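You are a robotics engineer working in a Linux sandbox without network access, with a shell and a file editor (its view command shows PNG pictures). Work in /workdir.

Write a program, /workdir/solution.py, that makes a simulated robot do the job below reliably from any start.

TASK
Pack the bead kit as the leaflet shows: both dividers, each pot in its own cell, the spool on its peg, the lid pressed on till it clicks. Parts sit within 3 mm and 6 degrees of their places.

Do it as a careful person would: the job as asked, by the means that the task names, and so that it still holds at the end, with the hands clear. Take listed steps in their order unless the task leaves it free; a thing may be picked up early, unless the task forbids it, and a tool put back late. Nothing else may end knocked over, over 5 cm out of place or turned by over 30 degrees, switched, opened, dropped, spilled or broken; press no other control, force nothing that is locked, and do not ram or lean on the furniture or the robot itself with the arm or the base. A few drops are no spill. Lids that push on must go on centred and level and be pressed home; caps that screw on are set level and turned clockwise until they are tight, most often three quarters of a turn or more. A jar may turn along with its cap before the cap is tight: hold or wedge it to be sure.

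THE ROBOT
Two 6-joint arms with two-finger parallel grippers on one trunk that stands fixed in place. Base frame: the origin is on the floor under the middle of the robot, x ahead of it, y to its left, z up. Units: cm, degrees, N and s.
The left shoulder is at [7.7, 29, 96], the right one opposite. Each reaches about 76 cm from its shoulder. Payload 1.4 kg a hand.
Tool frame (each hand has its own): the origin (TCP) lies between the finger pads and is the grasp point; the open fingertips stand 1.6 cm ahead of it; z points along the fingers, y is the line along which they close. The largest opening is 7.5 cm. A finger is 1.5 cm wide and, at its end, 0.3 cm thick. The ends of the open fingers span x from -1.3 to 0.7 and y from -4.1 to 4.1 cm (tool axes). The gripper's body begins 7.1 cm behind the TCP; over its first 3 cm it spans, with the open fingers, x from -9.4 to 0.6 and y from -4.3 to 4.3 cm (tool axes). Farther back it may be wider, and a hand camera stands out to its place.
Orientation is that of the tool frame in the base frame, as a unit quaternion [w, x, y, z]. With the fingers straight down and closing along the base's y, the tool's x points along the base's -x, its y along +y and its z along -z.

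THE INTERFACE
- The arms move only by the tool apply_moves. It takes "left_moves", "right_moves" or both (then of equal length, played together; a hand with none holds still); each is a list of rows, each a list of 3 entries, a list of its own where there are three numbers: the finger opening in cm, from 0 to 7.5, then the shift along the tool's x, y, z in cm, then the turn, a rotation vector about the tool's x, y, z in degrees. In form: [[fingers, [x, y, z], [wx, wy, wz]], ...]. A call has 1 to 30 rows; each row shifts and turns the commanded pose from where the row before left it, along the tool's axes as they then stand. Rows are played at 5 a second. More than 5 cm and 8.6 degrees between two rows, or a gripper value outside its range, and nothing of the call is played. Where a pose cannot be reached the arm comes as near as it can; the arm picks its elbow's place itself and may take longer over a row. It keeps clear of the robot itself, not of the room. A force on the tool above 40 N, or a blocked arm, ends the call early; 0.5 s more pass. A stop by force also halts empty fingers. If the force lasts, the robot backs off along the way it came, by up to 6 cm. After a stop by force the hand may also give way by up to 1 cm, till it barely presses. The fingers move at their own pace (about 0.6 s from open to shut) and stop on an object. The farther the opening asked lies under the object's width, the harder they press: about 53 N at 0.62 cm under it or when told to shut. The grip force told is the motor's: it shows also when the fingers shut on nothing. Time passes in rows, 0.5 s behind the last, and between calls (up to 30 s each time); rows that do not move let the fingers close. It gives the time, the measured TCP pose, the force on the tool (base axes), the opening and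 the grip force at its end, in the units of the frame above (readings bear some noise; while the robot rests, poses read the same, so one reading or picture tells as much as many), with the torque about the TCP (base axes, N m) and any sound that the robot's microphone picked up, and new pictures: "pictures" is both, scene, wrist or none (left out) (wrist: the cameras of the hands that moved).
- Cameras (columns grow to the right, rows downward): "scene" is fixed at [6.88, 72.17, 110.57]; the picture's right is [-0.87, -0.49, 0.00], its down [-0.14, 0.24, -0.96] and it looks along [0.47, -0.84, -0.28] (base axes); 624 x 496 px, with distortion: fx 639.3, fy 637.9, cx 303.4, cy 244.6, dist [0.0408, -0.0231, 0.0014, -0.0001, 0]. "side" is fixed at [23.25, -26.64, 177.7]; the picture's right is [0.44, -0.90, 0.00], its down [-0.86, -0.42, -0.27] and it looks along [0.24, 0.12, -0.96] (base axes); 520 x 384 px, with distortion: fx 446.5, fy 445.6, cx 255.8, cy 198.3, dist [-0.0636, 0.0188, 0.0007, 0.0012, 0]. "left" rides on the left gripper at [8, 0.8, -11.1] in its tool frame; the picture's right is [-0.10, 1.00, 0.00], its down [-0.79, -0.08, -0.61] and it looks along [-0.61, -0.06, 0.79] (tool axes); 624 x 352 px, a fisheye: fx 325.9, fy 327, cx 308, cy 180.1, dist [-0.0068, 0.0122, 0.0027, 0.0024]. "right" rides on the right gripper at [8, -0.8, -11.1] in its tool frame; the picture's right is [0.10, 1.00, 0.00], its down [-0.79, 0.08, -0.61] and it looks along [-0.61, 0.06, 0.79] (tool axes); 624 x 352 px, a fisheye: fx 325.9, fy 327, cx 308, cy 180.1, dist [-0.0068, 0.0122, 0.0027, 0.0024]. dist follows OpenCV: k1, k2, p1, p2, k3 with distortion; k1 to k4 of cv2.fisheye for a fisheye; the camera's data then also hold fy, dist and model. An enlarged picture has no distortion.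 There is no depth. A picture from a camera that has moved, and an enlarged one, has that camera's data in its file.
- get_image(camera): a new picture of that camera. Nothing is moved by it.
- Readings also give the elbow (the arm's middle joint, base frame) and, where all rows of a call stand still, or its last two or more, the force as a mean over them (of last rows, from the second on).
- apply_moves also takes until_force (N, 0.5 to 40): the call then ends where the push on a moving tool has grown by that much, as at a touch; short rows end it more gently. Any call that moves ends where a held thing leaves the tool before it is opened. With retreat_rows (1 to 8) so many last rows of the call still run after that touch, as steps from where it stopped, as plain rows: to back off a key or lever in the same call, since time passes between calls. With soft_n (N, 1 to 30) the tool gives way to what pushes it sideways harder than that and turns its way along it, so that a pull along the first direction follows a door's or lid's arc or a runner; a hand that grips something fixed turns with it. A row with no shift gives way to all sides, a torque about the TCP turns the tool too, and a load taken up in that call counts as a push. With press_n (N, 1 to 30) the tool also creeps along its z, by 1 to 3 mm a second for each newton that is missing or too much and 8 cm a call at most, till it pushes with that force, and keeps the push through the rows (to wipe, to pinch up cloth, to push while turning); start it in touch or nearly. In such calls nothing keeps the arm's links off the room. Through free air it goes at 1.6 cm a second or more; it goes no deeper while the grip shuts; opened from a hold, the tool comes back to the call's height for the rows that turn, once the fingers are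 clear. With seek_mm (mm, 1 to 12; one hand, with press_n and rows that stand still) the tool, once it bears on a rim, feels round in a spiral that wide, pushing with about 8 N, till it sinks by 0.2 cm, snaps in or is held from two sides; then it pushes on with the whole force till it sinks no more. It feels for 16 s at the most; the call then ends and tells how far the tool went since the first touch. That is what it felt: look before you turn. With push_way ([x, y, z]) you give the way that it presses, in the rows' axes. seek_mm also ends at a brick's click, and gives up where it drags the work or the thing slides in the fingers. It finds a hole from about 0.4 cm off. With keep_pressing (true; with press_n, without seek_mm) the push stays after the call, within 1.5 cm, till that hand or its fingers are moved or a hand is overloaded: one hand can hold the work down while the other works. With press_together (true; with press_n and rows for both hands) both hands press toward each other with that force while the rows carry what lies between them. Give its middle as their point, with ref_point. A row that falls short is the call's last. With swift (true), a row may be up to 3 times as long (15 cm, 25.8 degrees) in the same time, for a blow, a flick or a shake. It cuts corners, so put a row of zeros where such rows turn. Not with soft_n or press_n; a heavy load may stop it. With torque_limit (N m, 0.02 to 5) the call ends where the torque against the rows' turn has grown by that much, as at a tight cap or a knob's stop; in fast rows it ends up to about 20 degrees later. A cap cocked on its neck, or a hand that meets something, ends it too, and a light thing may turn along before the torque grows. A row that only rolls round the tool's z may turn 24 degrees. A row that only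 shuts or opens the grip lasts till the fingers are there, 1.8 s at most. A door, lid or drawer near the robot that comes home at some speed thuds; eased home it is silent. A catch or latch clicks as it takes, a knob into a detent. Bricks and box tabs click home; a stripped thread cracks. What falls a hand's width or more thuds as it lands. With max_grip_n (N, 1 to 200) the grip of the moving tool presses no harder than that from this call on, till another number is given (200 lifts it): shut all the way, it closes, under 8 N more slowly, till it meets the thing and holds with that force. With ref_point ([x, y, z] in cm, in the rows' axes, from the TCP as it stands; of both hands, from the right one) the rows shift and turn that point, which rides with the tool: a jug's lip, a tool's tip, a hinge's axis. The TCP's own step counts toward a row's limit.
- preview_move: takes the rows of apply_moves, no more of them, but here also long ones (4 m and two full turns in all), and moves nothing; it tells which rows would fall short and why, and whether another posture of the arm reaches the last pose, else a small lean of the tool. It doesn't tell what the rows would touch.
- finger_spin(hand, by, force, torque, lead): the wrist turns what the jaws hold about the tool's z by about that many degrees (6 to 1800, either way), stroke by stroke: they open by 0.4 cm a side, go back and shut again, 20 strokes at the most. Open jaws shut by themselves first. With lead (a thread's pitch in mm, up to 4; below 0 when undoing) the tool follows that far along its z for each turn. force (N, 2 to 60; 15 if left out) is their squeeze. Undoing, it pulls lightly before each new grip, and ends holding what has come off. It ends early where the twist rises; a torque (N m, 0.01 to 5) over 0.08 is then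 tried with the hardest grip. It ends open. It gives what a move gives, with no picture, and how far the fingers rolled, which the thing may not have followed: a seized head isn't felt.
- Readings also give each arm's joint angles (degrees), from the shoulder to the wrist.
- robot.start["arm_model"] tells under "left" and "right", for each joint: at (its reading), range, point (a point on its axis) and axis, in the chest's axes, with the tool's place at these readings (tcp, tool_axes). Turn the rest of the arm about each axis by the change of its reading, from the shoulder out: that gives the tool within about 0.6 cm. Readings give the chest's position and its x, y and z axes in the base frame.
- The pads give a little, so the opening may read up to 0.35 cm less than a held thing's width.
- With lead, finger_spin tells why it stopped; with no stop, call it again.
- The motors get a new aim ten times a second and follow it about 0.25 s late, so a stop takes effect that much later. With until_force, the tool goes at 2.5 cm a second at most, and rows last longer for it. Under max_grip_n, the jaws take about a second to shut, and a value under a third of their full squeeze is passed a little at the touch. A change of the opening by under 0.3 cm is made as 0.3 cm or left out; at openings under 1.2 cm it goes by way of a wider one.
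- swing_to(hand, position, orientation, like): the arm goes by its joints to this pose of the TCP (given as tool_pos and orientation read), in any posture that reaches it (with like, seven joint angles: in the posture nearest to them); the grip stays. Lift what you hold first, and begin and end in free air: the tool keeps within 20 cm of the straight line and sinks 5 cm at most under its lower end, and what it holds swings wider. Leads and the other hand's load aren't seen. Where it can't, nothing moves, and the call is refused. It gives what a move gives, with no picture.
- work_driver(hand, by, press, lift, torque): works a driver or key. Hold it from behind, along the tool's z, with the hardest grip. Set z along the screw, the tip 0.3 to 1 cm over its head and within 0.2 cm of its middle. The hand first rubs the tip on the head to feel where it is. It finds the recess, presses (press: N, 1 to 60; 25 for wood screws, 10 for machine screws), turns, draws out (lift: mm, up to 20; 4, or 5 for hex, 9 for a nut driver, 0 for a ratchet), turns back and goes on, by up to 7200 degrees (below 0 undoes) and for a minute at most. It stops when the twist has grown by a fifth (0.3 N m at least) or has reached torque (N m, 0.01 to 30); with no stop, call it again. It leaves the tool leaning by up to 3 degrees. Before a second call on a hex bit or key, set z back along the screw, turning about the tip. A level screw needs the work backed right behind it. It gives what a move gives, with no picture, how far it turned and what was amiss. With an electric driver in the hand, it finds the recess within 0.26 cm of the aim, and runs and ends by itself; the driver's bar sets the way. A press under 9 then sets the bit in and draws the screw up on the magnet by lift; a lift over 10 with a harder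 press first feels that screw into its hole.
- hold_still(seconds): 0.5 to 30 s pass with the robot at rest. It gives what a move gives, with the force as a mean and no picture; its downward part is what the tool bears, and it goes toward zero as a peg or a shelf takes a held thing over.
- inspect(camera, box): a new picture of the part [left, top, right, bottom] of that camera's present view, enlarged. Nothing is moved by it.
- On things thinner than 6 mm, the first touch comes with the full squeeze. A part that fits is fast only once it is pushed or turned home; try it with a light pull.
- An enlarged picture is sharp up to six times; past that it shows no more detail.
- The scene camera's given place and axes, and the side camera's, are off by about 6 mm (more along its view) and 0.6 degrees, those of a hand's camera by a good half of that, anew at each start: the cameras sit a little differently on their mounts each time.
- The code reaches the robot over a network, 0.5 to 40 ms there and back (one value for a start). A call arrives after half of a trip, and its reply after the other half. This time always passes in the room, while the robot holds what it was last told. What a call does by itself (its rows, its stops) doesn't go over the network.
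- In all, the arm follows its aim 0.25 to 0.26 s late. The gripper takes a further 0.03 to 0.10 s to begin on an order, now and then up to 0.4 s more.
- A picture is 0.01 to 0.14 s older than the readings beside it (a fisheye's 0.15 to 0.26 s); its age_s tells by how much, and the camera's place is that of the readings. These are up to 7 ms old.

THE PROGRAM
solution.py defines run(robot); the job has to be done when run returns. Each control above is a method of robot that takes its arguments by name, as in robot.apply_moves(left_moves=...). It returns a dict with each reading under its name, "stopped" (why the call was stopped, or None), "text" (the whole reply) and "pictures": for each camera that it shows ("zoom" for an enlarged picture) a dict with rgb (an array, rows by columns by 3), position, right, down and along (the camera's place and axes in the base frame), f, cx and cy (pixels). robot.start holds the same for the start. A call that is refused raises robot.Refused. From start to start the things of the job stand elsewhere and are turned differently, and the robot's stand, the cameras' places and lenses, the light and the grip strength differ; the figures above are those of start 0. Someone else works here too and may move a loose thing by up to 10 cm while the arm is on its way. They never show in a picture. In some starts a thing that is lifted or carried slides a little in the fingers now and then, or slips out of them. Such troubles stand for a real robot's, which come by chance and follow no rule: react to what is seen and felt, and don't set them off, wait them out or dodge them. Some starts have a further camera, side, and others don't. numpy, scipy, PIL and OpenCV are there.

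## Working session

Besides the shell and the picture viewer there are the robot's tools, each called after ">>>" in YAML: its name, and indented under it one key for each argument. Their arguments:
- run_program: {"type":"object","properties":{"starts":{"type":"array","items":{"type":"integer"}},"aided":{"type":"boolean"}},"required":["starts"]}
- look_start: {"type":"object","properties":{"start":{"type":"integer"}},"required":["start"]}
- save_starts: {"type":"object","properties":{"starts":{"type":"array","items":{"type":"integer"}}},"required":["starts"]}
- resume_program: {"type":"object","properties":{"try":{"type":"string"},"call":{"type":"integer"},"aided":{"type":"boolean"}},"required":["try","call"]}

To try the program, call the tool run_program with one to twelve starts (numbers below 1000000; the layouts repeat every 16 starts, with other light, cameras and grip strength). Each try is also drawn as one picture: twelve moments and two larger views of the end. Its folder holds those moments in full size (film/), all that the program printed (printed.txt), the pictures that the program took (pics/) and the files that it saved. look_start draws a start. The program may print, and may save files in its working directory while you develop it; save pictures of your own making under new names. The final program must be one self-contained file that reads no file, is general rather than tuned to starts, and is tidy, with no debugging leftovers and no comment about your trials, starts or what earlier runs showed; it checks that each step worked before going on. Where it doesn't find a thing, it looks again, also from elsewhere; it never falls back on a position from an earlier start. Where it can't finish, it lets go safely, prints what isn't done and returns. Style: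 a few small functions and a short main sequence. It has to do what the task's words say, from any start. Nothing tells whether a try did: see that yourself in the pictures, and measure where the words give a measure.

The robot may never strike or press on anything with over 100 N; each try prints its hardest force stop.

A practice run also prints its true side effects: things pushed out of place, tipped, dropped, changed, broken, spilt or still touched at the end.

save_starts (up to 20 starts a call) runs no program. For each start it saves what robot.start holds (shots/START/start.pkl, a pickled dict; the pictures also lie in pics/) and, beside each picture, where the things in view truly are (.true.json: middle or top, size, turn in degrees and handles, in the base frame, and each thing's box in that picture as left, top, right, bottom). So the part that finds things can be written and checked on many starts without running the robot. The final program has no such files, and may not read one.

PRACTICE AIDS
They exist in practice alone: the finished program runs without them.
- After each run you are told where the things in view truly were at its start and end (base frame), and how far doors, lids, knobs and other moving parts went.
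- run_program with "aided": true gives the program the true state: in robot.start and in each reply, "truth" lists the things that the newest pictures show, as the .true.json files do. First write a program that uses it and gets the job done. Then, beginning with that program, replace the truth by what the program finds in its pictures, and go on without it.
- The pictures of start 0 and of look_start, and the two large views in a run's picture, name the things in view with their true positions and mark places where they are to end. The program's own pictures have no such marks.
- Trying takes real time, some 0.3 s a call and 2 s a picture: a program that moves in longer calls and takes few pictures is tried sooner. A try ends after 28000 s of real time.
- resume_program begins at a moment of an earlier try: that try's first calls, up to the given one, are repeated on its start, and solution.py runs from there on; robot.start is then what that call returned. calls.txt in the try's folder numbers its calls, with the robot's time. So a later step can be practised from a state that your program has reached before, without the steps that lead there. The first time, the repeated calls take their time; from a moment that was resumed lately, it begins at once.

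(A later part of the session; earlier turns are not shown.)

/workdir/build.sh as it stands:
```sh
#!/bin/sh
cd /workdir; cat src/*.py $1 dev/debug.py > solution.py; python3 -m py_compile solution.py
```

```bash
cd /workdir; cat src/e_bench.py src/f_move.py
```

```text
# ---------------------------------------------------------------- knowing where things are

class Bench:
    """The two hands and what is known of the things on the table."""

    def __init__(self, robot):
        self.hands = [Hand(robot, 'left'), Hand(robot, 'right')]
        self.case, self.dividers, self.pots, self.spool, self.lid = make_kit()
        self.rack, self.clutter = Thing('rack', (16, 10, 1.2)), Thing('clutter', (60, 40, 5))
        self.packed = []
        self.table, self.corner, self.surveys = TABLE, None, 0
        self.sightings = []  # for each place of the case: (hand, joint readings, its pose seen from the tool)

    @property
    def loose(self):
        """The things that are still to be packed, in the leaflet's order."""
        return [thing for thing in (*self.dividers, *self.pots, self.spool, self.lid) if thing not in self.packed]

    def holder(self, thing):
        return next((hand for hand in self.hands if hand.held is thing), None)

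    def other(self, hand):
        return self.hands[hand is self.hands[0]]

    def use(self, hand):
        self.other(hand).park()
        return hand

    def obstacles(self, thing):
        for other in self.packed:
            other.pose = self.case.pose @ other.seat
        return [other for other in (*self.loose, *self.packed, self.case, self.rack, self.clutter) if other.name != thing.name]

    def in_fingers_way(self, thing):
        """What the fingers must avoid with this thing. Low things are held by their top edges, clear of what they stand in."""
        return [other for other in self.obstacles(thing) if other in self.loose or thing.size[2] > RIM]

    def overview(self, hand):
        """Views of the table from above, from other places each time."""
        self.use(hand).opening, views, vary = 0, [], (self.surveys + 1) % 3 - 1
        for radius, inward, height, pitch in ((34, 40, 30, 5), (36, 5, 32, 25), (24, -10, 28, 0)):
            hand.travel(hand.perch(radius + 2 * vary, inward - 8 * vary, height, pitch))
            views.append(hand.look())
        return views

    def find(self, views, thing, *where, **options):
        T, score = search(views, thing, *where, **options)
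        note('find', thing.name, six(T), score)
        if score < 0.2:
            raise Trouble(f'the {thing.name} is not to be seen')
        thing.pose = T

    def survey(self):
        """Finds the case and the loose things."""
        views = [view for hand in self.hands for view in self.overview(hand)]
        self.surveys += 1
        case, (long, short) = self.case, self.dividers
        self.find(views, case, (*case.pose[:2, 3], self.table), 20, yaw_of(case.pose) + np.arange(-87, 90, 3), contents=self.packed)
        for thing in [thing for thing in self.loose[::-1] if not self.holder(thing)]:
            if thing is long:
                near = short.pose if long.pose is None else long.pose
                self.find(views, long, near[:3, 3], (7, 1.5), yaw_of(near) + np.arange(-6, 7, 3))
            elif thing.round:
                self.find(views, thing, (50, -4, self.table), (28, 44))
                thing.foot = FLOOR * (distance(place(thing.pose, [[0, 0, 1]]), case)[0] == 0)
            else:
                self.find(views, thing, (50, 8, self.table + thing.foot), (28, 42), taken=case.pose if thing is self.lid else None)
        if self.corner is None:
            self.rack.pose = pose(*(long.pose + short.pose)[:2, 3] / 2, self.table, rz=yaw_of(short.pose))
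            self.find_bounds(views)

    def find_bounds(self, views):
        """Finds where the bare table ends: at its front right corner, and at the clutter on its left."""
        xs, ys = np.arange(15, 55, 0.5), np.arange(-65, 65, 0.5)
        bare = evidence(views, WOOD, grid(xs, ys, self.table)) > 0
        front = xs[np.argmax(bare.mean(axis=0) > 0.35)]
        right, *_, left = ys[bare[:, abs(xs - front - 8) < 7].mean(axis=1) > 0.85]
        self.corner, self.clutter.pose = np.array([front, right]), pose(front + 30, left + 20, self.table)
        note('bounds', front, right, left)

    def calibrate(self):
        """Works out each arm's joint offsets from how its camera sees the case in several postures."""
        case, sightings = self.case, []
        for hand in self.hands:
            self.use(hand).opening = 0
            for side in ((0, 28, 5), (55, 22, -5), (-55, 21, 20), None):
                hand.travel(viewpoint(hand, case.pose[:3, 3], *side) if side else hand.lookout)
                guess = search([hand.look()], case, case.pose[:3, 3], 12, yaw_of(case.pose) + np.arange(-15, 16, 3))[0]
                view = hand.look(around(case, guess, 2))
                seen, support = max((refine([view], case, guess @ pose(rz=half), (2, 2, 3, 6, 6, 8), 2) for half in (0, 180)),
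                                    key=lambda fit: fit[1])
                note('calibrate', hand.side, six(seen), support)
                if support > 0.7:
                    sightings.append((hand, hand.q, inv(hand.pose) @ seen))
                    self.solve_offsets([*self.sightings, sightings])
        while len(sightings) > 5:
            misses = self.solve_offsets([*self.sightings, sightings])[-len(sightings):]
            if misses.max() < 6:
                return self.sightings.append(sightings)
            del sightings[misses.argmax()]
        raise Trouble('the views of the case disagree')

    def solve_offsets(self, places):
        """Fits the joint offsets, the table's height and the case's places to the sightings. Gives each one's miss."""
        def misses(x):
            for k, hand in enumerate(self.hands):
                hand.correct(x[6 * k:6 * k + 6])
            found = [x[:12] / np.tile([0.8, 0.8, 1.2, 3, 1.8, 2.2], 2), x[12:13] / 0.4]
            for sightings, (dx, dy, turn) in zip(places, x[13:].reshape(-1, 3)):
                seen = [hand.pose_at(q) @ T for hand, q, T in sightings]
                self.case.pose = flat(seen[0], TABLE + x[12]) @ pose(dx, dy, rz=turn)
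                found += [gap(T, self.case.pose) / [0.12, 0.12, 0.12, 0.3, 0.3, 0.2] for T in seen]
            return np.concatenate(found)

        start = np.r_[self.hands[0].offset, self.hands[1].offset, self.table - TABLE, np.zeros(3 * len(places))]
        x = least_squares(misses, start, loss='soft_l1', f_scale=2, max_nfev=15).x
        self.table = TABLE + x[12]
        if len(places[-1]) >= 5: note('offsets', x[:13], 'rms', np.sqrt(np.mean(misses(x)[13:] ** 2)), 'max', abs(misses(x)).max())
        return abs(misses(x)[13:]).reshape(-1, 6).max(axis=1)

    def sight(self, hand, thing, span):
        """Measures a thing within span of its last place; True if it is there."""
        view = hand.look(around(thing, thing.pose, span) if span < 5 else None)
        yaws = yaw_of(thing.pose) + np.arange(-3 * span, 3 * span + 1, 1.5)
        guess, score = search([view], thing, (*thing.pose[:2, 3], self.table + thing.foot), span, yaws)
        if thing.round:
            guess = guess @ pose(rz=yaw_of(thing.pose))
        if thing in self.dividers:
            seen, support = refine([view], thing, guess, (2, 2, 0.05, 0.1, 0.1, 8), 0.5, (guess[2, 3] + 2.2, np.inf))
        else:
            seen, support = refine([view], thing, guess, (2, 2, 0.2, 0.3, 0.3, 8))
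        note('sight', thing.name, six(seen), 'moved', gap(thing.pose, seen)[:3], 'score', score, 'support', support)
        if score + support > 0.85:
            thing.pose = seen
        return score + support > 0.85

    def watch(self, eye, points):
        """An enlarged view of the case and these points. A hand with a load says where the case is; an idle one
        has its camera placed to agree."""
        case, guess = self.case, flat(self.case.pose, self.table)
        view = eye.look(np.vstack([around(case, guess, 0.8 if eye.held else 1.5), points]))
        slack = (1, 1, 0.15, 0.3, 0.3, 4) if eye.held else (1.5, 1.5, 1, 0.5, 0.5, 1)
        heights = (0, self.table + (2 if self.holder(self.lid) else 9))
        seen, support = refine([view], case, guess, slack, 1.2, heights)
        if support < 0.55:
            guess = search([view], case, guess[:3, 3], 5, yaw_of(guess) + np.arange(-9, 10, 3))[0]
            seen, support = max((seen, support), refine([view], case, guess, slack, 1.2, heights), key=lambda fit: fit[1])
        note('  case', eye.side, gap(case.pose, seen), 'support', support)
        if support < 0.4:
            raise Trouble('the case is not where it was')
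        if eye.held:
            case.pose = seen
        view.camera = case.pose @ inv(seen) @ view.camera
        return view

    def observe(self, hand):
        """Measures the case, and the thing that is held over it, from two sides. Gives the thing's pose in the case."""
        thing, other = hand.held, self.other(hand)
        points = around(thing, hand.load, 0.8)
        views = [self.watch(eye, points) for eye in ([other] if thing is self.lid else [hand, other])]
        slack = (0.5, 0.5, 0.3, 0.3, 0.3, 0.01) if thing.round else (0.5, 0.05, 0.3, 0.03, 4, 0.15)
        if thing is self.lid:
            slack = (0.5, 0.3, 0.2, 0.3, 0.7, 0.4)
        seen, support = refine(views, thing, hand.load, slack, 0.7, (self.case.pose[2, 3] + 2.5, np.inf))
        note('SEEN', thing.name, offness(inv(self.case.pose) @ seen, thing), 'change', six(inv(hand.load) @ seen), 'support', support)
        if support < 0.3:
            raise Trouble(f'the {thing.name} is not where it was held')
        hand.hold = inv(hand.pose) @ seen
        return inv(self.case.pose) @ seen

    def check(self):
        """Looks at the pots and the spool in the case, or the last divider; what is off its place counts as loose again."""
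        for hand in self.hands:
            hand.park()
        views = [self.watch(eye, around(self.case, lifted(self.case.pose, 2), 0)) for eye in self.hands]
        for thing in [thing for thing in self.packed if thing.round] or self.packed[-1:]:
            seat = self.case.pose @ thing.seat
            slack = (0.5, 0.5, 0.05, 0.1, 0.1, 0.01) if thing.round else (0.05, 0.05, 0.5, 0.03, 3, 0.15)
            thing.pose, support = refine(views, thing, seat, slack, 0.7, (seat[2, 3] + 2.1, np.inf))
            note('CHECK', thing.name, six(inv(seat) @ thing.pose), support)
            if norm(gap(seat, thing.pose)[:3]) > 0.2 or support < 0.35:
                self.packed.remove(thing)
                thing.foot = thing.pose[2, 3] - self.table


def viewpoint(hand, target, turn, height, pitch):
    """A pose from which the hand's camera sees a point from about this side, height and slant."""
    for share in (1, 0.6, 0.3, 0):
        for slant in range(pitch, 50, 5):
            away = height / np.cos(np.radians(25 + slant))
            T = (pose(*target) @ tool(0, 0, 0, hand.bearing(target) + share * turn, slant)
                 @ pose(0.42 * away - 8, 0, 11.1 - 0.91 * away))
            if hand.effort(T, 0, []) < 4:
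                return T
    raise Trouble(f'the {hand.side} hand finds no place to look from')


# ---------------------------------------------------------------- moving things

EASY, AWKWARD = 10, 60  # bounds on the effort of taking a thing somewhere


def stretch(bench, T):
    """How far the left arm has to stretch for the dividers, and the right one for the lid, with the case at a pose."""
    left, right = (norm(hand.base - place(T, [x, 0, 0])[:2]) for hand, x in zip(bench.hands, (3, 0)))
    return (max(0, left - 43) / 3) ** 2 + (max(0, right - 45) / 3) ** 2


def in_the_way(bench, thing, T):
    """What keeps a thing from standing at a pose; the clutter stands for the table's edges too."""
    length, width, _ = thing.size
    covered = place(T, [[x, y, 1] for x in np.linspace(-length, length, 9) / 2 for y in np.linspace(-width, width, 5) / 2])
    if (covered[:, :2] < bench.corner + 1).any():
        return [bench.clutter]
    return [other for other in bench.obstacles(thing) if other not in bench.packed and distance(covered, other).min() < 2.5]


def table_points(bench):
    return [bench.corner + step for step in product(range(4, 26), range(5, 75))]


def free_spots(bench, thing, cost):
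    """Free places on the table for a thing, the cheapest few for each of its headings, as (cost, pose) pairs."""
    points, spots = sorted(table_points(bench), key=cost), []
    for yaw in [0] if thing.round else range(0, 180, 30):
        chosen = []
        for point in points:
            T = pose(*point, bench.table, rz=yaw)
            if len(chosen) < 3 and all(norm(point - other) > 6 for other in chosen) and not in_the_way(bench, thing, T):
                chosen.append(point)
                spots += [(cost(point), turned) for turned in thing.turned(T)]
    return spots


def aside(hand, T, clearance):
    """A cost for places that favours those within easy reach of a hand, but clear of a pose."""
    return lambda point: max(0, clearance - norm(point - T[:2, 3])) + norm(point - hand.base - [34, 0]) / 20


def between(bench, takers):
    """A cost for places that favours those near the case which both hands can reach, the takers with ease."""
    return lambda point: norm(point - bench.case.pose[:2, 3]) / 10 + sum(
        (max(0, norm(point - hand.base) - (44 if hand in takers else 54)) / 3) ** 2 for hand in bench.hands)


def spread(thing, width):
    """How far the fingers open to take a thing; in the case there is little room."""
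    return min(7.5, width + (1.2 if thing.round and thing.foot else 3))


def plan(bench, hands, thing, targets, pitches, least):
    """The easiest way to take a thing to one of the targets, which are (cost, pose) pairs.

    Gives the hand, the thing's pose now, the target, its pose in the hand and the width held; or None.
    """
    obstacles, best = bench.in_fingers_way(thing), None
    for pitch in pitches:
        for hand in [hand for hand in hands if not hand.held]:
            for x, y, z, yaw, width in thing.grips:
                grasp, cost, ends = tool(x, y, z, yaw, pitch) @ PAD, pitch / 20 + 10 * (width > 6), []
                for options, opening in (([(0, T) for T in thing.turned(thing.pose)], spread(thing, width)), (targets, width + 0.8)):
                    if cost < least:
                        effort, T = min(((extra + hand.effort(T @ grasp, opening, obstacles), T) for extra, T in options),
                                        key=lambda option: option[0])
                        cost, ends = cost + effort, ends + [T]
                if cost < least:
                    best, least = (hand, *ends, inv(grasp), width), cost
    note('plan', thing.name, least, best and (best[0].side, six(best[2])[[0, 1, 5]], 'pitch', round(np.degrees(np.arccos(min(1, -best[3][2, 2]))))))
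    return best


def pick_up(bench, thing, way):
    """Takes a thing in the planned way; False if it was not there."""
    hand, thing.pose, _, hold, width = way
    bench.use(hand).opening = spread(thing, width)
    expected = thing.pose
    steep, top = hold[2, 2] < -0.7, place(expected, [0, 0, thing.size[2]])
    hand.travel(expected @ inv(hold) @ pose(z=-5) if steep else viewpoint(hand, top, 0, 12, 30))
    if not bench.sight(hand, thing, 2.5):
        bench.sight(hand, thing, 12) or bench.survey()
        return False
    grasp = thing.pose @ inv(hold)
    if norm(gap(expected, thing.pose)[:2]) > 2 or not hand.reaches(grasp):
        return False
    hand.settle(grasp @ pose(z=-2.7))
    for _ in range(3):
        hand.glide(grasp)
        if norm(gap(hand.pose, grasp)[:3]) < 0.35:
            break
    along, _, depth = (inv(hand.pose) @ grasp)[:3, 3]
    hand.grip(0)
    note('gripped', hand.width, six(inv(hand.pose) @ grasp), 'q', hand.q)
    if not max(0.1, width - 0.6) < hand.width < width + 0.6:
        hand.grip(spread(thing, width))
        hand.move(grasp @ pose(z=-5))
        return False
    hand.held, hand.hold = thing, pose(along, 0, depth) @ hold
    hand.glide(lifted(hand.pose, 1.5))
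    hand.move(lifted(hand.pose, 2.5))
    return True


def set_down(bench, hand, target):
    thing, goal = hand.held, target @ inv(hand.hold)
    hand.travel(lifted(goal, 2.5))
    hand.glide(hand.raised(goal, 1))
    hand.touch_down()
    hand.relax()
    note('set down', gap(hand.pose, goal))
    thing.pose, thing.foot = flat(hand.load, bench.table), 0
    hand.let_go()


def shift(bench, thing, targets):
    """Takes a thing to one of the targets on the table."""
    for _ in range(5):
        way = plan(bench, bench.hands, thing, targets, (0, 10, 20, 30, 40, 50, 55, 60), AWKWARD)
        if way is None:
            break
        if pick_up(bench, thing, way):
            return set_down(bench, way[0], way[2])
    raise Trouble(f'the {thing.name} could not be picked up')


def put_away(bench, hand):
    """Stands the held thing on the table, well clear of the case."""
    thing, obstacles = hand.held, bench.obstacles(hand.held)
    spots = free_spots(bench, thing, aside(hand, bench.case.pose, 0 if thing is bench.case else 28))
    set_down(bench, hand, min(spots, key=lambda spot: spot[0] + hand.effort(spot[1] @ inv(hand.hold), hand.width + 1, obstacles))[1])


def fetch(bench, thing, hands):
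    """Picks a thing up for packing, by way of the table if it stands far off. Gives the hand."""
    least = AWKWARD if thing in bench.dividers else EASY
    for _ in range(6):
        way = plan(bench, hands, thing, [(0, T) for T in thing.turned(bench.case.pose @ thing.seat)], (0, 10, 20), least)
        if way is None and least == AWKWARD:
            break
        if way is None:
            shift(bench, thing, free_spots(bench, thing, between(bench, hands)))
            least = AWKWARD
        elif pick_up(bench, thing, way):
            return way[0]
    raise Trouble(f'the {thing.name} could not be picked up')


def turn_case(bench, divider):
    """Stands the case within easy reach, with this divider's slots in line with the left arm."""
    case, hand, spots = bench.case, bench.hands[0], []
    slots = case.pose @ divider.seat
    if abs(wrap(yaw_of(slots) - hand.bearing(slots[:2, 3]), 180)) < 4 and stretch(bench, case.pose) < 8:
        return
    for point, half in product(table_points(bench), (0, 180)):
        T = flat(pose(*point, rz=hand.bearing(point) + half) @ inv(divider.seat), bench.table)
        if stretch(bench, T) < 14:
            things = in_the_way(bench, case, T)
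            if all(thing.round for thing in things):
                spots.append((stretch(bench, T) + 2 * len(things), T, things))
    if not spots:
        raise Trouble('there is no room for the case')
    _, T, things = min(spots, key=lambda spot: spot[0])
    note('case to', six(T), 'cost', _, [thing.name for thing in things])
    for thing in things:
        shift(bench, thing, free_spots(bench, thing, aside(bench.hands[1], T, 17)))
    shift(bench, case, [(0, T)])
```

```bash
cd /workdir; cat src/g_job.py; cat dev/debug.py
```

```text
# ---------------------------------------------------------------- the steps

def hover(bench, hand, target):
    """Holds the load at a pose in the case, and corrects that by what the cameras see."""
    hand.travel(lifted(bench.case.pose @ target @ inv(hand.hold), 1.5))
    hand.settle(bench.case.pose @ target @ inv(hand.hold))
    bench.observe(hand)
    hand.settle(bench.case.pose @ target @ inv(hand.hold))


def lower(bench, hand, target, lead, height, within, beyond):
    """Aims a leading point of the load at a pose in the case from about this height, and sinks it there and beyond.

    Gives the load's pose in the case.
    """
    for round_ in range(8):
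        goal, tip = bench.case.pose @ target @ lead, hand.hold @ lead
        miss, away = abs(hand.wrist_miss(goal, tip)), gap(hand.pose @ tip, goal)
        note('AIM', hand.wrist_miss(goal, tip), 'away', away, 'q', hand.q)
        if miss.max() > 1.3 or norm(away[3:5]) > 1.5 + 1.4 * max(height, -away[2]):
            hand.glide(hand.raised(goal @ inv(tip), height))
        elif not 0.15 < -away[2] < height + 0.4:
            hand.sink(-away[2] - height)
        elif round_ and (miss < within).all():
            break
        hand.tap_wrist(np.clip(hand.wrist_miss(goal, tip), -1.5, 1.5), 0.7 * np.array(within))
        bench.observe(hand)
    hand.sink(beyond - away[2])
    return bench.observe(hand)


def ends(thing, seat, T):
    """How far the two ends of a thing at a pose are from their places."""
    points = np.multiply([[-0.5, 0, 0], [0.5, 0, 0]], thing.size)
    return place(inv(seat) @ T, points) - points


def slot_in(bench, hand, seat):
    """Leads the held divider into its slots, near corner first, and pushes it home; True if it went in."""
    thing = hand.held
    lead = pose(-thing.size[0] / 2)
    gate = seat @ lead @ pose(0.2, 0, RIM - FLOOR + 0.1, ry=-2.5) @ inv(lead)
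    hover(bench, hand, lifted(gate, 1.2))
    off = ends(thing, seat, lower(bench, hand, gate, lead, 0.7, (0.25, 0.16, 0.3), 1.2))
    for _ in range(3):
        note('ENDS', off.ravel())
        if off[:, 2].max() > 1.95 and abs(off[:, 1]).max() < 0.25:
            hand.sink(0.7)
            off = ends(thing, seat, bench.observe(hand))
    if off[:, 2].max() > 1.95 or abs(off[:, 1]).max() > 0.2:
        return False
    for height in (1.2, -0.3, -0.6):
        hand.glide(lifted(bench.case.pose @ seat @ inv(hand.hold), height))
        off = ends(thing, seat, bench.observe(hand))
        note('DOWN', off.ravel())
        if off[:, 2].max() < 0.12:
            break
    return off[:, 2].max() < 0.9


def set_in(bench, hand, seat):
    """Stands the held pot or spool on its place; True if it is there."""
    thing, lead = hand.held, np.eye(4)
    hover(bench, hand, lifted(seat, 5))
    seen = lower(bench, hand, lifted(seat, RIM - FLOOR - 0.1), lead, 0.8, (0.2, 0.2, 3) if thing is bench.spool else (0.3, 0.4, 3), 0.8)
    if seen[2, 3] > 2.55:
        hand.sink(0.7)
        if bench.observe(hand)[2, 3] > 2.55:
            return False
    for _ in range(4):
        if thing is bench.spool:
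            hand.glide(lifted(bench.case.pose @ seat @ inv(hand.hold), -0.3))
            seen = bench.observe(hand)
        else:
            seen = lower(bench, hand, lifted(seat, 0.08), lead, 0.6, (0.2, 0.25, 3), 0.2)
        if norm(gap(seen, seat)[:2]) < (0.25 if thing is bench.spool else 0.14) and seen[2, 3] < FLOOR + 0.2:
            return True
    return False


def put_on(bench, hand, seat):
    """Hooks the held lid over the far end of the case, draws it level and presses it; True if it clicked."""
    lead, hand.heard = pose(8.4), ''
    gate = seat @ lead @ pose(0.1, 0, RIM - seat[2, 3], ry=1.5) @ inv(lead)
    hover(bench, hand, inv(bench.case.pose) @ hand.raised(bench.case.pose @ gate @ inv(hand.hold), 2.4) @ hand.hold)
    height = lower(bench, hand, gate, lead, 2.4, (0.35, 0.2, 0.45), 0.8)[2, 3]
    if height > RIM + 0.5:
        raise Trouble('the lid stands on the pots')
    if height < RIM - 0.17:
        hand.glide(bench.case.pose @ seat @ pose(-0.4) @ inv(hand.hold))
        for force in (8, 14, 20, 25, 30, 35):
            hand.push(force)
            note('PUSH', force, hand.heard, offness(inv(bench.case.pose) @ hand.load, hand.held))
            if 'snap' in hand.heard:
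                return True
    return False


def pack(bench, thing):
    """Takes a thing to its place in the case, and lets go only once it sits there."""
    case, hands = bench.case, bench.hands
    if thing in bench.dividers:
        turn_case(bench, thing)
        if len(bench.sightings) < 2:
            bench.calibrate()
    if thing is bench.lid:
        hands = [min(hands, key=lambda hand: abs(wrap(yaw_of(case.pose) - hand.bearing(case.pose[:2, 3]), 180)))]
    hand = bench.use(bench.holder(thing) or fetch(bench, thing, hands))
    obstacles = bench.in_fingers_way(thing)
    seat = min(thing.turned(thing.seat), key=lambda T: hand.effort(case.pose @ T @ inv(hand.hold), hand.width + 0.8, obstacles))
    step = put_on if thing is bench.lid else set_in if thing.round else slot_in
    for _ in range(5):
        if step(bench, hand, seat):
            break
        hand.relax()
        hand.sink(-2)
    else:
        raise Trouble(f'the {thing.name} does not go in')
    bench.packed.append(thing)
    if not thing.round:
        hand.relax()
    hand.let_go()
    if thing is not bench.lid:
        bench.check()


def get_ready(bench):
    """Finds the case, and learns the cameras' places and the arms' errors."""
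    found = [search(bench.overview(hand), bench.case, (50, 0, TABLE), (28, 40)) for hand in bench.hands]
    bench.case.pose, score = max(found, key=lambda pair: pair[1])
    note('case', six(bench.case.pose), score)
    for hand in bench.hands:
        for inward in (20, 35, 5):
            bench.use(hand).travel(hand.perch(42, inward, 18))
            hand.gains = white_balance(hand.look().lens['rgb'])
            if hand.find_fingertips():
                break
        note('tips', inward, six(hand.mount))
    bench.calibrate()


def lift_off(bench):
    """Stands the lid back on the table after a fall beside or on the case. It may lie askew, so only its handle counts."""
    lid, views = bench.lid, []
    for hand in bench.hands:
        points = around(lid, flat(lid.pose, bench.table + 3), 4)
        views.append(hand.look(points))
        bench.use(hand).opening = 0
        hand.travel(viewpoint(hand, points.mean(axis=0), 0, 24, 5))
        views.append(hand.look(points))
    handle = replace(lid, faces=[(VIOLET, 6.2, 1.25, 4.5)], shapes=[(VIOLET, *lid.shapes[1][1:])], grips=lid.grips[:1])
    found = [search(views, handle, (*lid.pose[:2, 3], bench.table + foot), 8, range(0, 180, 6)) for foot in np.arange(0, 5, 0.5)]
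    handle.pose, score = max(found, key=lambda pair: pair[1])
    note('handle', six(handle.pose), score)
    if score > 0.35:
        handle.foot = handle.pose[2, 3] - bench.table
        shift(bench, handle, free_spots(bench, handle, between(bench, bench.hands)))
        lid.pose = handle.pose


def take_stock(bench):
    """Frees the hands and finds everything. A divider stays in the hand, as it can't stand on the table."""
    for hand in bench.hands:
        hand.withdraw()
        if hand.held and hand.held not in bench.dividers:
            put_away(bench, hand)
        hand.park()
    if not bench.sightings:
        get_ready(bench)
    if bench.loose == [bench.lid] and bench.lid.pose[2, 3] > bench.table + 1 and distance(bench.lid.pose[:3, 3][None], bench.case) < 14:
        lift_off(bench)
    bench.survey()
    if bench.packed:
        bench.check()


def leave(bench, hand):
    hand.withdraw()
    if hand.held:
        put_away(bench, hand)
    hand.park()


def attempt(bench, step, *arguments):
    """Runs a step; True if it worked."""
    try:
        step(bench, *arguments)
    except (Trouble, bench.hands[0].robot.Refused) as trouble:
        print(f'{step.__name__}: {trouble}')
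        note('TROUBLE', trouble)
        return False
    return True


def work(bench, well=True):
    for _ in range(30):
        if bench.loose:
            well = (well or attempt(bench, take_stock)) and attempt(bench, pack, bench.loose[0])
    for hand in bench.hands:
        attempt(bench, leave, hand)
    print('Not packed: ' + ', '.join(thing.name for thing in bench.loose) if bench.loose else 'The kit is packed and closed.')


def run(robot):
    work(Bench(robot), False)


# ================================================================ DEBUG
import pickle, os, traceback
np.set_printoptions(precision=2, suppress=True, linewidth=220, floatmode='fixed', sign=' ')
_D = dict(plays=[], fits=[], views=[], calls=[], t=0, truth={}, out=None, snaps={})
_NAMES = {'purple bead case': 'case', 'pink bead pot': 'pink pot', 'yellow bead pot': 'yellow pot', 'blue bead pot': 'blue pot', 'orange bead pot': 'orange pot', 'elastic cord spool': 'spool', 'clear case lid': 'lid', 'long divider': 'long divider', 'short divider': 'short divider'}


def note(*a):
    if _D['out']:
        print('%4.0f c%d v%d' % (_D['t'], len(_D['calls']), len(_D['views']) - 1), *['%.2f' % x if isinstance(x, (float, np.floating)) else x for x in a], file=_D['out'], flush=True)


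class _Spy:
    def __init__(s, robot):
        s.r = robot; s.start = robot.start; s.Refused = robot.Refused

    def __getattr__(s, name):
        def call(**k):
            r = getattr(s.r, name)(**k)
            _D['t'] = r.get('time', _D['t'])
            for t in r.get('truth') or []:
                if t['name'] in _NAMES: _D['truth'][_NAMES[t['name']]] = t
            _D['calls'].append((name, k, {a: b for a, b in r.items() if a != 'pictures'}))
            if name == 'apply_moves':
                extra = [l for l in r['text'].split('\n') if not l.startswith(('time', 'left_', 'right_', 'chest', 'truth', 'stops so far')) and 'joints allow' not in l]
                if r['stopped'] or extra: note('!!', str(r['stopped'])[:110], str(extra)[:200])
            return r
        return call


_View_init, _refine, _run = View.__init__, refine, run


def _view(self, picture, camera, gains):
    _View_init(self, picture, camera, gains)
    self.number = len(_D['views'])
    p = dict(picture); p['rgb'] = cv2.imencode('.png', picture['rgb'])[1]
    _D['views'].append(dict(pic=p, camera=camera, gains=gains, truth=dict(_D['truth']), t=_D['t'], call=len(_D['calls'])))


def refine(views, thing, guess, *a, **k):
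    r = _refine(views, thing, guess, *a, **k)
    for view in views:
        _D['fits'].append(dict(view=view.number, views=[v.number for v in views], camera=view.camera, name=thing.name, guess=guess, args=a, kw=k, T=r[0], support=r[1]))
    return r


_play = Arm.play


def _played(self, aims, **k):
    q, aim = self.q, self.aim
    try:
        _play(self, aims, **k)
    finally:
        _D['plays'].append(dict(side=self.side, q0=q, aim0=aim, aims=np.array(aims), q=self.q, sag=self.sag.copy(), offset=self.offset.copy(), call=len(_D['calls']), by=traceback.extract_stack()[-2].name))


def offness(T, thing):
    return min((six(inv(S) @ T) for S in ([thing.seat] if thing.round else thing.turned(thing.seat))), key=lambda v: abs(v[5]))


def _things(bench):
    return {t.name: t for t in (bench.case, *bench.dividers, *bench.pots, bench.spool, bench.lid, bench.rack, bench.clutter)}


def _snap(bench, label, *args):
    hands = [{k: v.name if isinstance(v, Thing) else v for k, v in h.__dict__.items() if k not in ('robot', 'lens', 'reply')} for h in bench.hands]
    for h, d in zip(bench.hands, hands):
        d['lens'] = {k: v for k, v in h.lens.items() if k != 'rgb'}; d['shape'] = h.lens['rgb'].shape
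    state = dict(hands=hands, things={n: (t.pose, t.foot) for n, t in _things(bench).items()}, packed=[t.name for t in bench.packed],
                 rest={k: v for k, v in bench.__dict__.items() if k in ('table', 'corner', 'surveys')},
                 sightings=[[(h.side, q, T) for h, q, T in s] for s in bench.sightings], args=[a.side if isinstance(a, Hand) else a.name if isinstance(a, Thing) else a for a in args])
    _D['snaps'][len(_D['calls'])] = (label, pickle.dumps(state))
    note('SNAP', label)


def _restore(robot, blob):
    state, bench = pickle.loads(blob), Bench.__new__(Bench)
    bench.case, bench.dividers, bench.pots, bench.spool, bench.lid = make_kit()
    bench.rack, bench.clutter = Thing('rack', (16, 10, 1.2)), Thing('clutter', (60, 40, 5))
    things, bench.hands = _things(bench), []
    for d in state['hands']:
        h = Hand.__new__(Hand); h.__dict__.update(d); h.robot = robot; h.lens['rgb'] = np.zeros(d['shape'], np.uint8); h.held = things.get(h.held); h.reply = robot.start
        bench.hands.append(h)
    sides = {h.side: h for h in bench.hands}
    for n, (T, foot) in state['things'].items(): things[n].pose, things[n].foot = T, foot
    bench.packed = [things[n] for n in state['packed']]; bench.__dict__.update(state['rest'])
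    if 'front' in state['rest']: y = bench.rack.pose[1, 3]; bench.corner = np.array([bench.front, y - 70]); bench.clutter.pose = pose(bench.front + 30, y + 42.5, 74)
    bench.sightings = [[(sides[s], q, T) for s, q, T in l] for l in state['sightings']]
    return bench, [{**sides, **things}.get(a, a) if isinstance(a, str) else a for a in state['args']]


def _snapped(name):
    f = globals().get(name)
    def g(bench, *args):
        _snap(bench, name + ' ' + ' '.join(a.name for a in args if isinstance(a, Thing)), *args)
        return f(bench, *args)
    if f: globals()[name] = g


for _n in ('pack', 'set_in', 'slot_in', 'put_on'): _snapped(_n)


def run(robot):
    View.__init__, Arm.play = _view, _played
    _D['out'] = open('out.txt', 'w')
    try:
        _run(_Spy(robot))
    except SystemExit:
        pass
    except Exception:
        note(traceback.format_exc()); print(traceback.format_exc()[-300:])
    finally:
        note('end'); _D['out'] = None
        pickle.dump(_D, open('log.pkl', 'wb'))
```

```bash
cd /workdir; ls runs | tr '\n' ' ' | cut -c1-3000; echo; cat runs/02[0-7]*/out.txt 2>/dev/null | grep ' find ' | sed -E 's/^ *[0-9]+ c[0-9]+ v[0-9]+ find ([a-z ]+) \[.*\] +([-0-9.]+)$/\1,\2/' | sort | awk -F, '{a[$1]=a[$1]" "$2} END{for(k in a) print k":"substr(a[k],1,150)}'
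```

```text
002_start1 003_start0 004_start0 005_start0 005_start21 005_start38 006_start0 007_start0 008_start0 008_start11 008_start13 008_start14 008_start3 008_start4 009_start0 009_start21 009_start3 010_start0 010_start10 010_start13 010_start15 010_start2 010_start5 011_start0 011_start11 011_start13 011_start3 011_start4 011_start9 012_start13 012_start4 013_start17 013_start19 013_start20 013_start23 014_start19 014_start20 014_start23 015_start17 015_start19 015_start21 015_start38 016_start19 017_start19 018_start19 019_start22 019_start24 019_start28 019_start32 019_start33 019_start39 020_start22 020_start25 020_start26 020_start30 020_start31 020_start33 021_start22 021_start25 021_start26 021_start30 021_start31 021_start33 022_start34 022_start36 022_start37 022_start42 022_start43 022_start45 022_start46 022_start47 022_start49 022_start54 023_start49 024_start49 025_start49 026_start49 027_start49 028_start49 

lid: 0.35 0.35 0.36 0.36 0.36 0.36 0.37 0.37 0.37 0.38 0.38 0.38 0.38 0.38 0.39 0.39 0.39 0.39 0.39 0.39 0.39 0.39 0.39 0.39 0.39 0.39 0.40 0.40 0.40 0.40
blue pot: 0.38 0.52 0.54 0.55 0.56 0.57 0.59 0.59 0.60 0.61 0.62 0.63 0.64 0.68 0.70 0.73 0.74 0.77 0.77 0.77 0.78 0.82
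short divider: 0.37 0.38 0.40 0.42 0.45 0.45 0.46 0.46 0.47 0.51 0.51 0.52 0.54 0.57 0.63 0.66 0.67 0.71 0.72
spool: 0.46 0.46 0.46 0.46 0.47 0.47 0.47 0.47 0.47 0.47 0.47 0.47 0.47 0.47 0.48 0.48 0.48 0.48 0.48 0.48 0.48 0.48 0.48 0.48 0.48 0.48 0.48 0.48 0.48 0.48
orange pot: 0.25 0.34 0.38 0.39 0.40 0.42 0.50 0.52 0.52 0.55 0.55 0.57 0.60 0.61 0.62 0.63 0.64 0.64 0.66 0.70 0.75 0.80
case: 0.15 0.30 0.30 0.30 0.30 0.30 0.31 0.31 0.31 0.31 0.31 0.32 0.32 0.35 0.35 0.36 0.37 0.38 0.40 0.40 0.40 0.41 0.41 0.41 0.41 0.42 0.42 0.42 0.42 0.42
pink pot: 0.29 0.45 0.54 0.56 0.57 0.59 0.61 0.61 0.61 0.62 0.62 0.64 0.66 0.67 0.67 0.68 0.68 0.68 0.82
long divider: 0.33 0.38 0.42 0.43 0.46 0.46 0.47 0.48 0.52 0.54 0.60 0.62 0.65 0.69 0.73 0.77 0.78
yellow pot: 0.39 0.45 0.47 0.50 0.52 0.54 0.56 0.58 0.64 0.65 0.66 0.67 0.67 0.67 0.69 0.73 0.75 0.76 0.80
```

```bash
cd /workdir; cat dev/lg.sh; cat dev/ed.py; cat dev/fin.py; ls runs/022_start47
```

```text
#!/bin/sh
# lg.sh run [grep -v pattern]
grep -v -E "^ +(File|~|\^)|^    |^Traceback|^$" /workdir/runs/$1/out.txt | sed -E 's/ +/ /g; s/\[ /[/g' | cut -c1-${W:-170}
def sub(f,*pairs):
    f='/workdir/src/'+f;s=open(f).read()
    for a,b in pairs:
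        assert s.count(a)==1,(f,a,s.count(a))
        s=s.replace(a,b)
    open(f,'w').write(s)
from lib import *
K=kit()
for run in sys.argv[1:]:
    D=load(run);T={n:truths([t])[n] for n,t in D['truth'].items()};c=T['case']
    ys=[yaw_of(c)]+[yaw_of(c)+wrap(yaw_of(T[n])-yaw_of(c),90) for n in ('long divider','short divider','lid') if norm(T[n][:2,3]-c[:2,3])<4]
    c=pose(*c[:3,3],rz=np.mean(ys))
    print(run[4:],' '.join('%s %s'%(n[:4],(six(inv(c)@T[n])[:3]-K[n].seat[:3,3]).round(2).tolist()) for n in list(K)[1:]))
    L=[l for l in open(f'/workdir/runs/{run}/out.txt') if 'CHECK' in l][-5:]
    print('     seen',' '.join(l.split('CHECK')[1].split()[0][:4]+str([float(x) for x in l.split('[')[1].split()[:2]]) for l in L))
calls.txt
film
film.png
log.pkl
out.txt
pics
printed.txt
solution.py
```

```bash
cd /workdir; cp -r src dev/src_028; grep -v 'note(' src/*.py | awk -F: '{l=length($0)-length($1)-1; if(l>120) print l": "$0}' | cut -c1-200; cat runs/028*/out.txt runs/027*/out.txt | grep -E 'bounds' | head; cat runs/022_start47/printed.txt; cat dev/rs.py; python3 -c "import pyflakes" ; python3 -c "import pycodestyle"; python3 --version
```

```text
121: src/b_vision.py:    (PURPLE, 254, 300, 0.14, 1, 55, 999), (PURPLE, -60, 16, 0.14, 0.36, 70, 160), (PURPLE, -106, 12, 0.26, 0.45, 40, 80),
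156: src/b_vision.py:                 [(colour, SEEN, body), (colour, SEEN, prism(length, 0.3, 2.4, 2.4))], [(off_centre, 0, 1.85, 0, 0.3)], pose(3, 0, FLOOR, rz=yaw), foot=0.6)
132: src/b_vision.py:                  (PLASTIC, PLASTIC, prism(0.3, 8.2, 2.8, 2.8, x=-2.15)), (PLASTIC, PLASTIC, prism(16.54, 9.34, 2.97, 2.97, 0.27))],
128: src/b_vision.py:                 (PURPLE, SEEN, prism(6.2, 1.25, 4.55, 5.35, 0.15)), *[(SEEN, SEEN, prism(17.2, 10, z, z)) for z in (0, 0.85)]],
130: src/b_vision.py:        self.colours[(value < 85) & (saturation < np.maximum(0.35, 20 / (value + 1))) & (self.colours & (PURPLE | BLUE) == 0)] = 0
123: src/b_vision.py:    faces = [(np.eye(4), *face) for face in thing.faces] + [(part.seat, *part.faces[0]) for part in contents if part.round]
131: src/b_vision.py:    maps = [(evidence(views, colours, grid(xs, ys, centre[2] + T[2, 3] + height)), size, T) for T, colours, *size, height in faces]
131: src/b_vision.py:        scores = np.mean([cv2.filter2D(picture, -1, template(*size, pose(rz=yaw) @ T, cell)) for picture, size, T in maps], axis=0)
124: src/b_vision.py:    contrast, outside = (change.mean(axis=-1), outside) if own == background else (norm(change, axis=-1), outside & ~inside)
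122: src/c_arm.py:        """The pose of the tool, or of a tip on it, at these joint angles, and its shift and turn for a degree of each."""
129: src/d_hand.py:        return self.pose_at(self.solve(pose(*self.base, rz=inward * self.inward) @ tool(radius, 0, TABLE + height, 0, pitch))[0])
123: src/d_hand.py:        fit = least_squares(lambda shift: (project(view.lens, place(inv(pose(*shift) @ self.mount), tips)) - seen).ravel(),
123: src/d_hand.py:    return place(T, prism(length + 2 * margin, width + 2 * margin, 0, height, width / 2 + margin if thing.round else 0.01))
127: src/e_bench.py:        return [other for other in (*self.loose, *self.packed, self.case, self.rack, self.clutter) if other.name != thing.name]
127: src/e_bench.py:        """What the fingers must avoid with this thing. Low things are held by their top edges, clear of what they stand in."""
132: src/e_bench.py:        self.find(views, case, (*case.pose[:2, 3], self.table), 20, yaw_of(case.pose) + np.arange(-87, 90, 3), contents=self.packed)
131: src/e_bench.py:                self.find(views, thing, (50, 8, self.table + thing.foot), (28, 42), taken=case.pose if thing is self.lid else None)
126: src/e_bench.py:                seen, support = max((refine([view], case, guess @ pose(rz=half), (2, 2, 3, 6, 6, 8), 2) for half in (0, 180)),
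122: src/e_bench.py:            seen, support = max((seen, support), refine([view], case, guess, slack, 1.2, heights), key=lambda fit: fit[1])
124: src/e_bench.py:        """Looks at the pots and the spool in the case, or the last divider; what is off its place counts as loose again."""
123: src/f_move.py:    covered = place(T, [[x, y, 1] for x in np.linspace(-length, length, 9) / 2 for y in np.linspace(-width, width, 5) / 2])
124: src/f_move.py:    return [other for other in bench.obstacles(thing) if other not in bench.packed and distance(covered, other).min() < 2.5]
133: src/f_move.py:                for options, opening in (([(0, T) for T in thing.turned(thing.pose)], spread(thing, width)), (targets, width + 0.8)):
122: src/f_move.py:                        effort, T = min(((extra + hand.effort(T @ grasp, opening, obstacles), T) for extra, T in options),
133: src/f_move.py:    set_down(bench, hand, min(spots, key=lambda spot: spot[0] + hand.effort(spot[1] @ inv(hand.hold), hand.width + 1, obstacles))[1])
121: src/f_move.py:        way = plan(bench, hands, thing, [(0, T) for T in thing.turned(bench.case.pose @ thing.seat)], (0, 10, 20), least)
136: src/g_job.py:    seen = lower(bench, hand, lifted(seat, RIM - FLOOR - 0.1), lead, 0.8, (0.2, 0.2, 3) if thing is bench.spool else (0.3, 0.4, 3), 0.8)
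128: src/g_job.py:    seat = min(thing.turned(thing.seat), key=lambda T: hand.effort(case.pose @ T @ inv(hand.hold), hand.width + 0.8, obstacles))
123: src/g_job.py:    """Stands the lid back on the table after a fall beside or on the case. It may lie askew, so only its handle counts."""
129: src/g_job.py:    found = [search(views, handle, (*lid.pose[:2, 3], bench.table + foot), 8, range(0, 180, 6)) for foot in np.arange(0, 5, 0.5)]
136: src/g_job.py:    if bench.loose == [bench.lid] and bench.lid.pose[2, 3] > bench.table + 1 and distance(bench.lid.pose[:3, 3][None], bench.case) < 14:
126: src/g_job.py:    print('Not packed: ' + ', '.join(thing.name for thing in bench.loose) if bench.loose else 'The kit is packed and closed.')
g: stopped in row 5 (right hand): the held thing left the tool; the commanded pose is now the measured one
take_stock: the case is not where it was
take_stock: the case is not where it was
take_stock: the case is not where it was
take_stock: the case is not where it was
take_stock: the case is not where it was
take_stock: the case is not where it was
take_stock: the case is not where it was
take_stock: the case is not where it was
take_stock: the case is not where it was
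take_stock: the case is not where it was
take_stock: the case is not where it was
take_stock: the case is not where it was
Not packed: lid
# rs.py run label-substring [body-file]: builds solution.py that resumes from that snapshot
import sys,pickle,glob,base64,os,zlib
D=pickle.load(open(glob.glob(f'/workdir/runs/*{sys.argv[1]}/log.pkl')[-1],'rb'))
call,(label,blob)=[(c,s) for c,s in D['snaps'].items() if sys.argv[2] in s[0] or sys.argv[2]==str(c)][0]
body=open(sys.argv[3]).read() if len(sys.argv)>3 else ''
fn=label.split()[0]
open('/tmp/resume.py','w').write(body+f'''

import base64, zlib
def run(robot):
    bench, args = _restore(robot, zlib.decompress(base64.b64decode({base64.b64encode(zlib.compress(blob))!r})))
    {fn}(bench, *args)
''')
os.system('/workdir/build.sh /tmp/resume.py');print(label,call)
Python 3.13.15Traceback (most recent call last):
  File "<string>", line 1, in <module>
    import pyflakes
ModuleNotFoundError: No module named 'pyflakes'
Traceback (most recent call last):
  File "<string>", line 1, in <module>
    import pycodestyle
ModuleNotFoundError: No module named 'pycodestyle'
```

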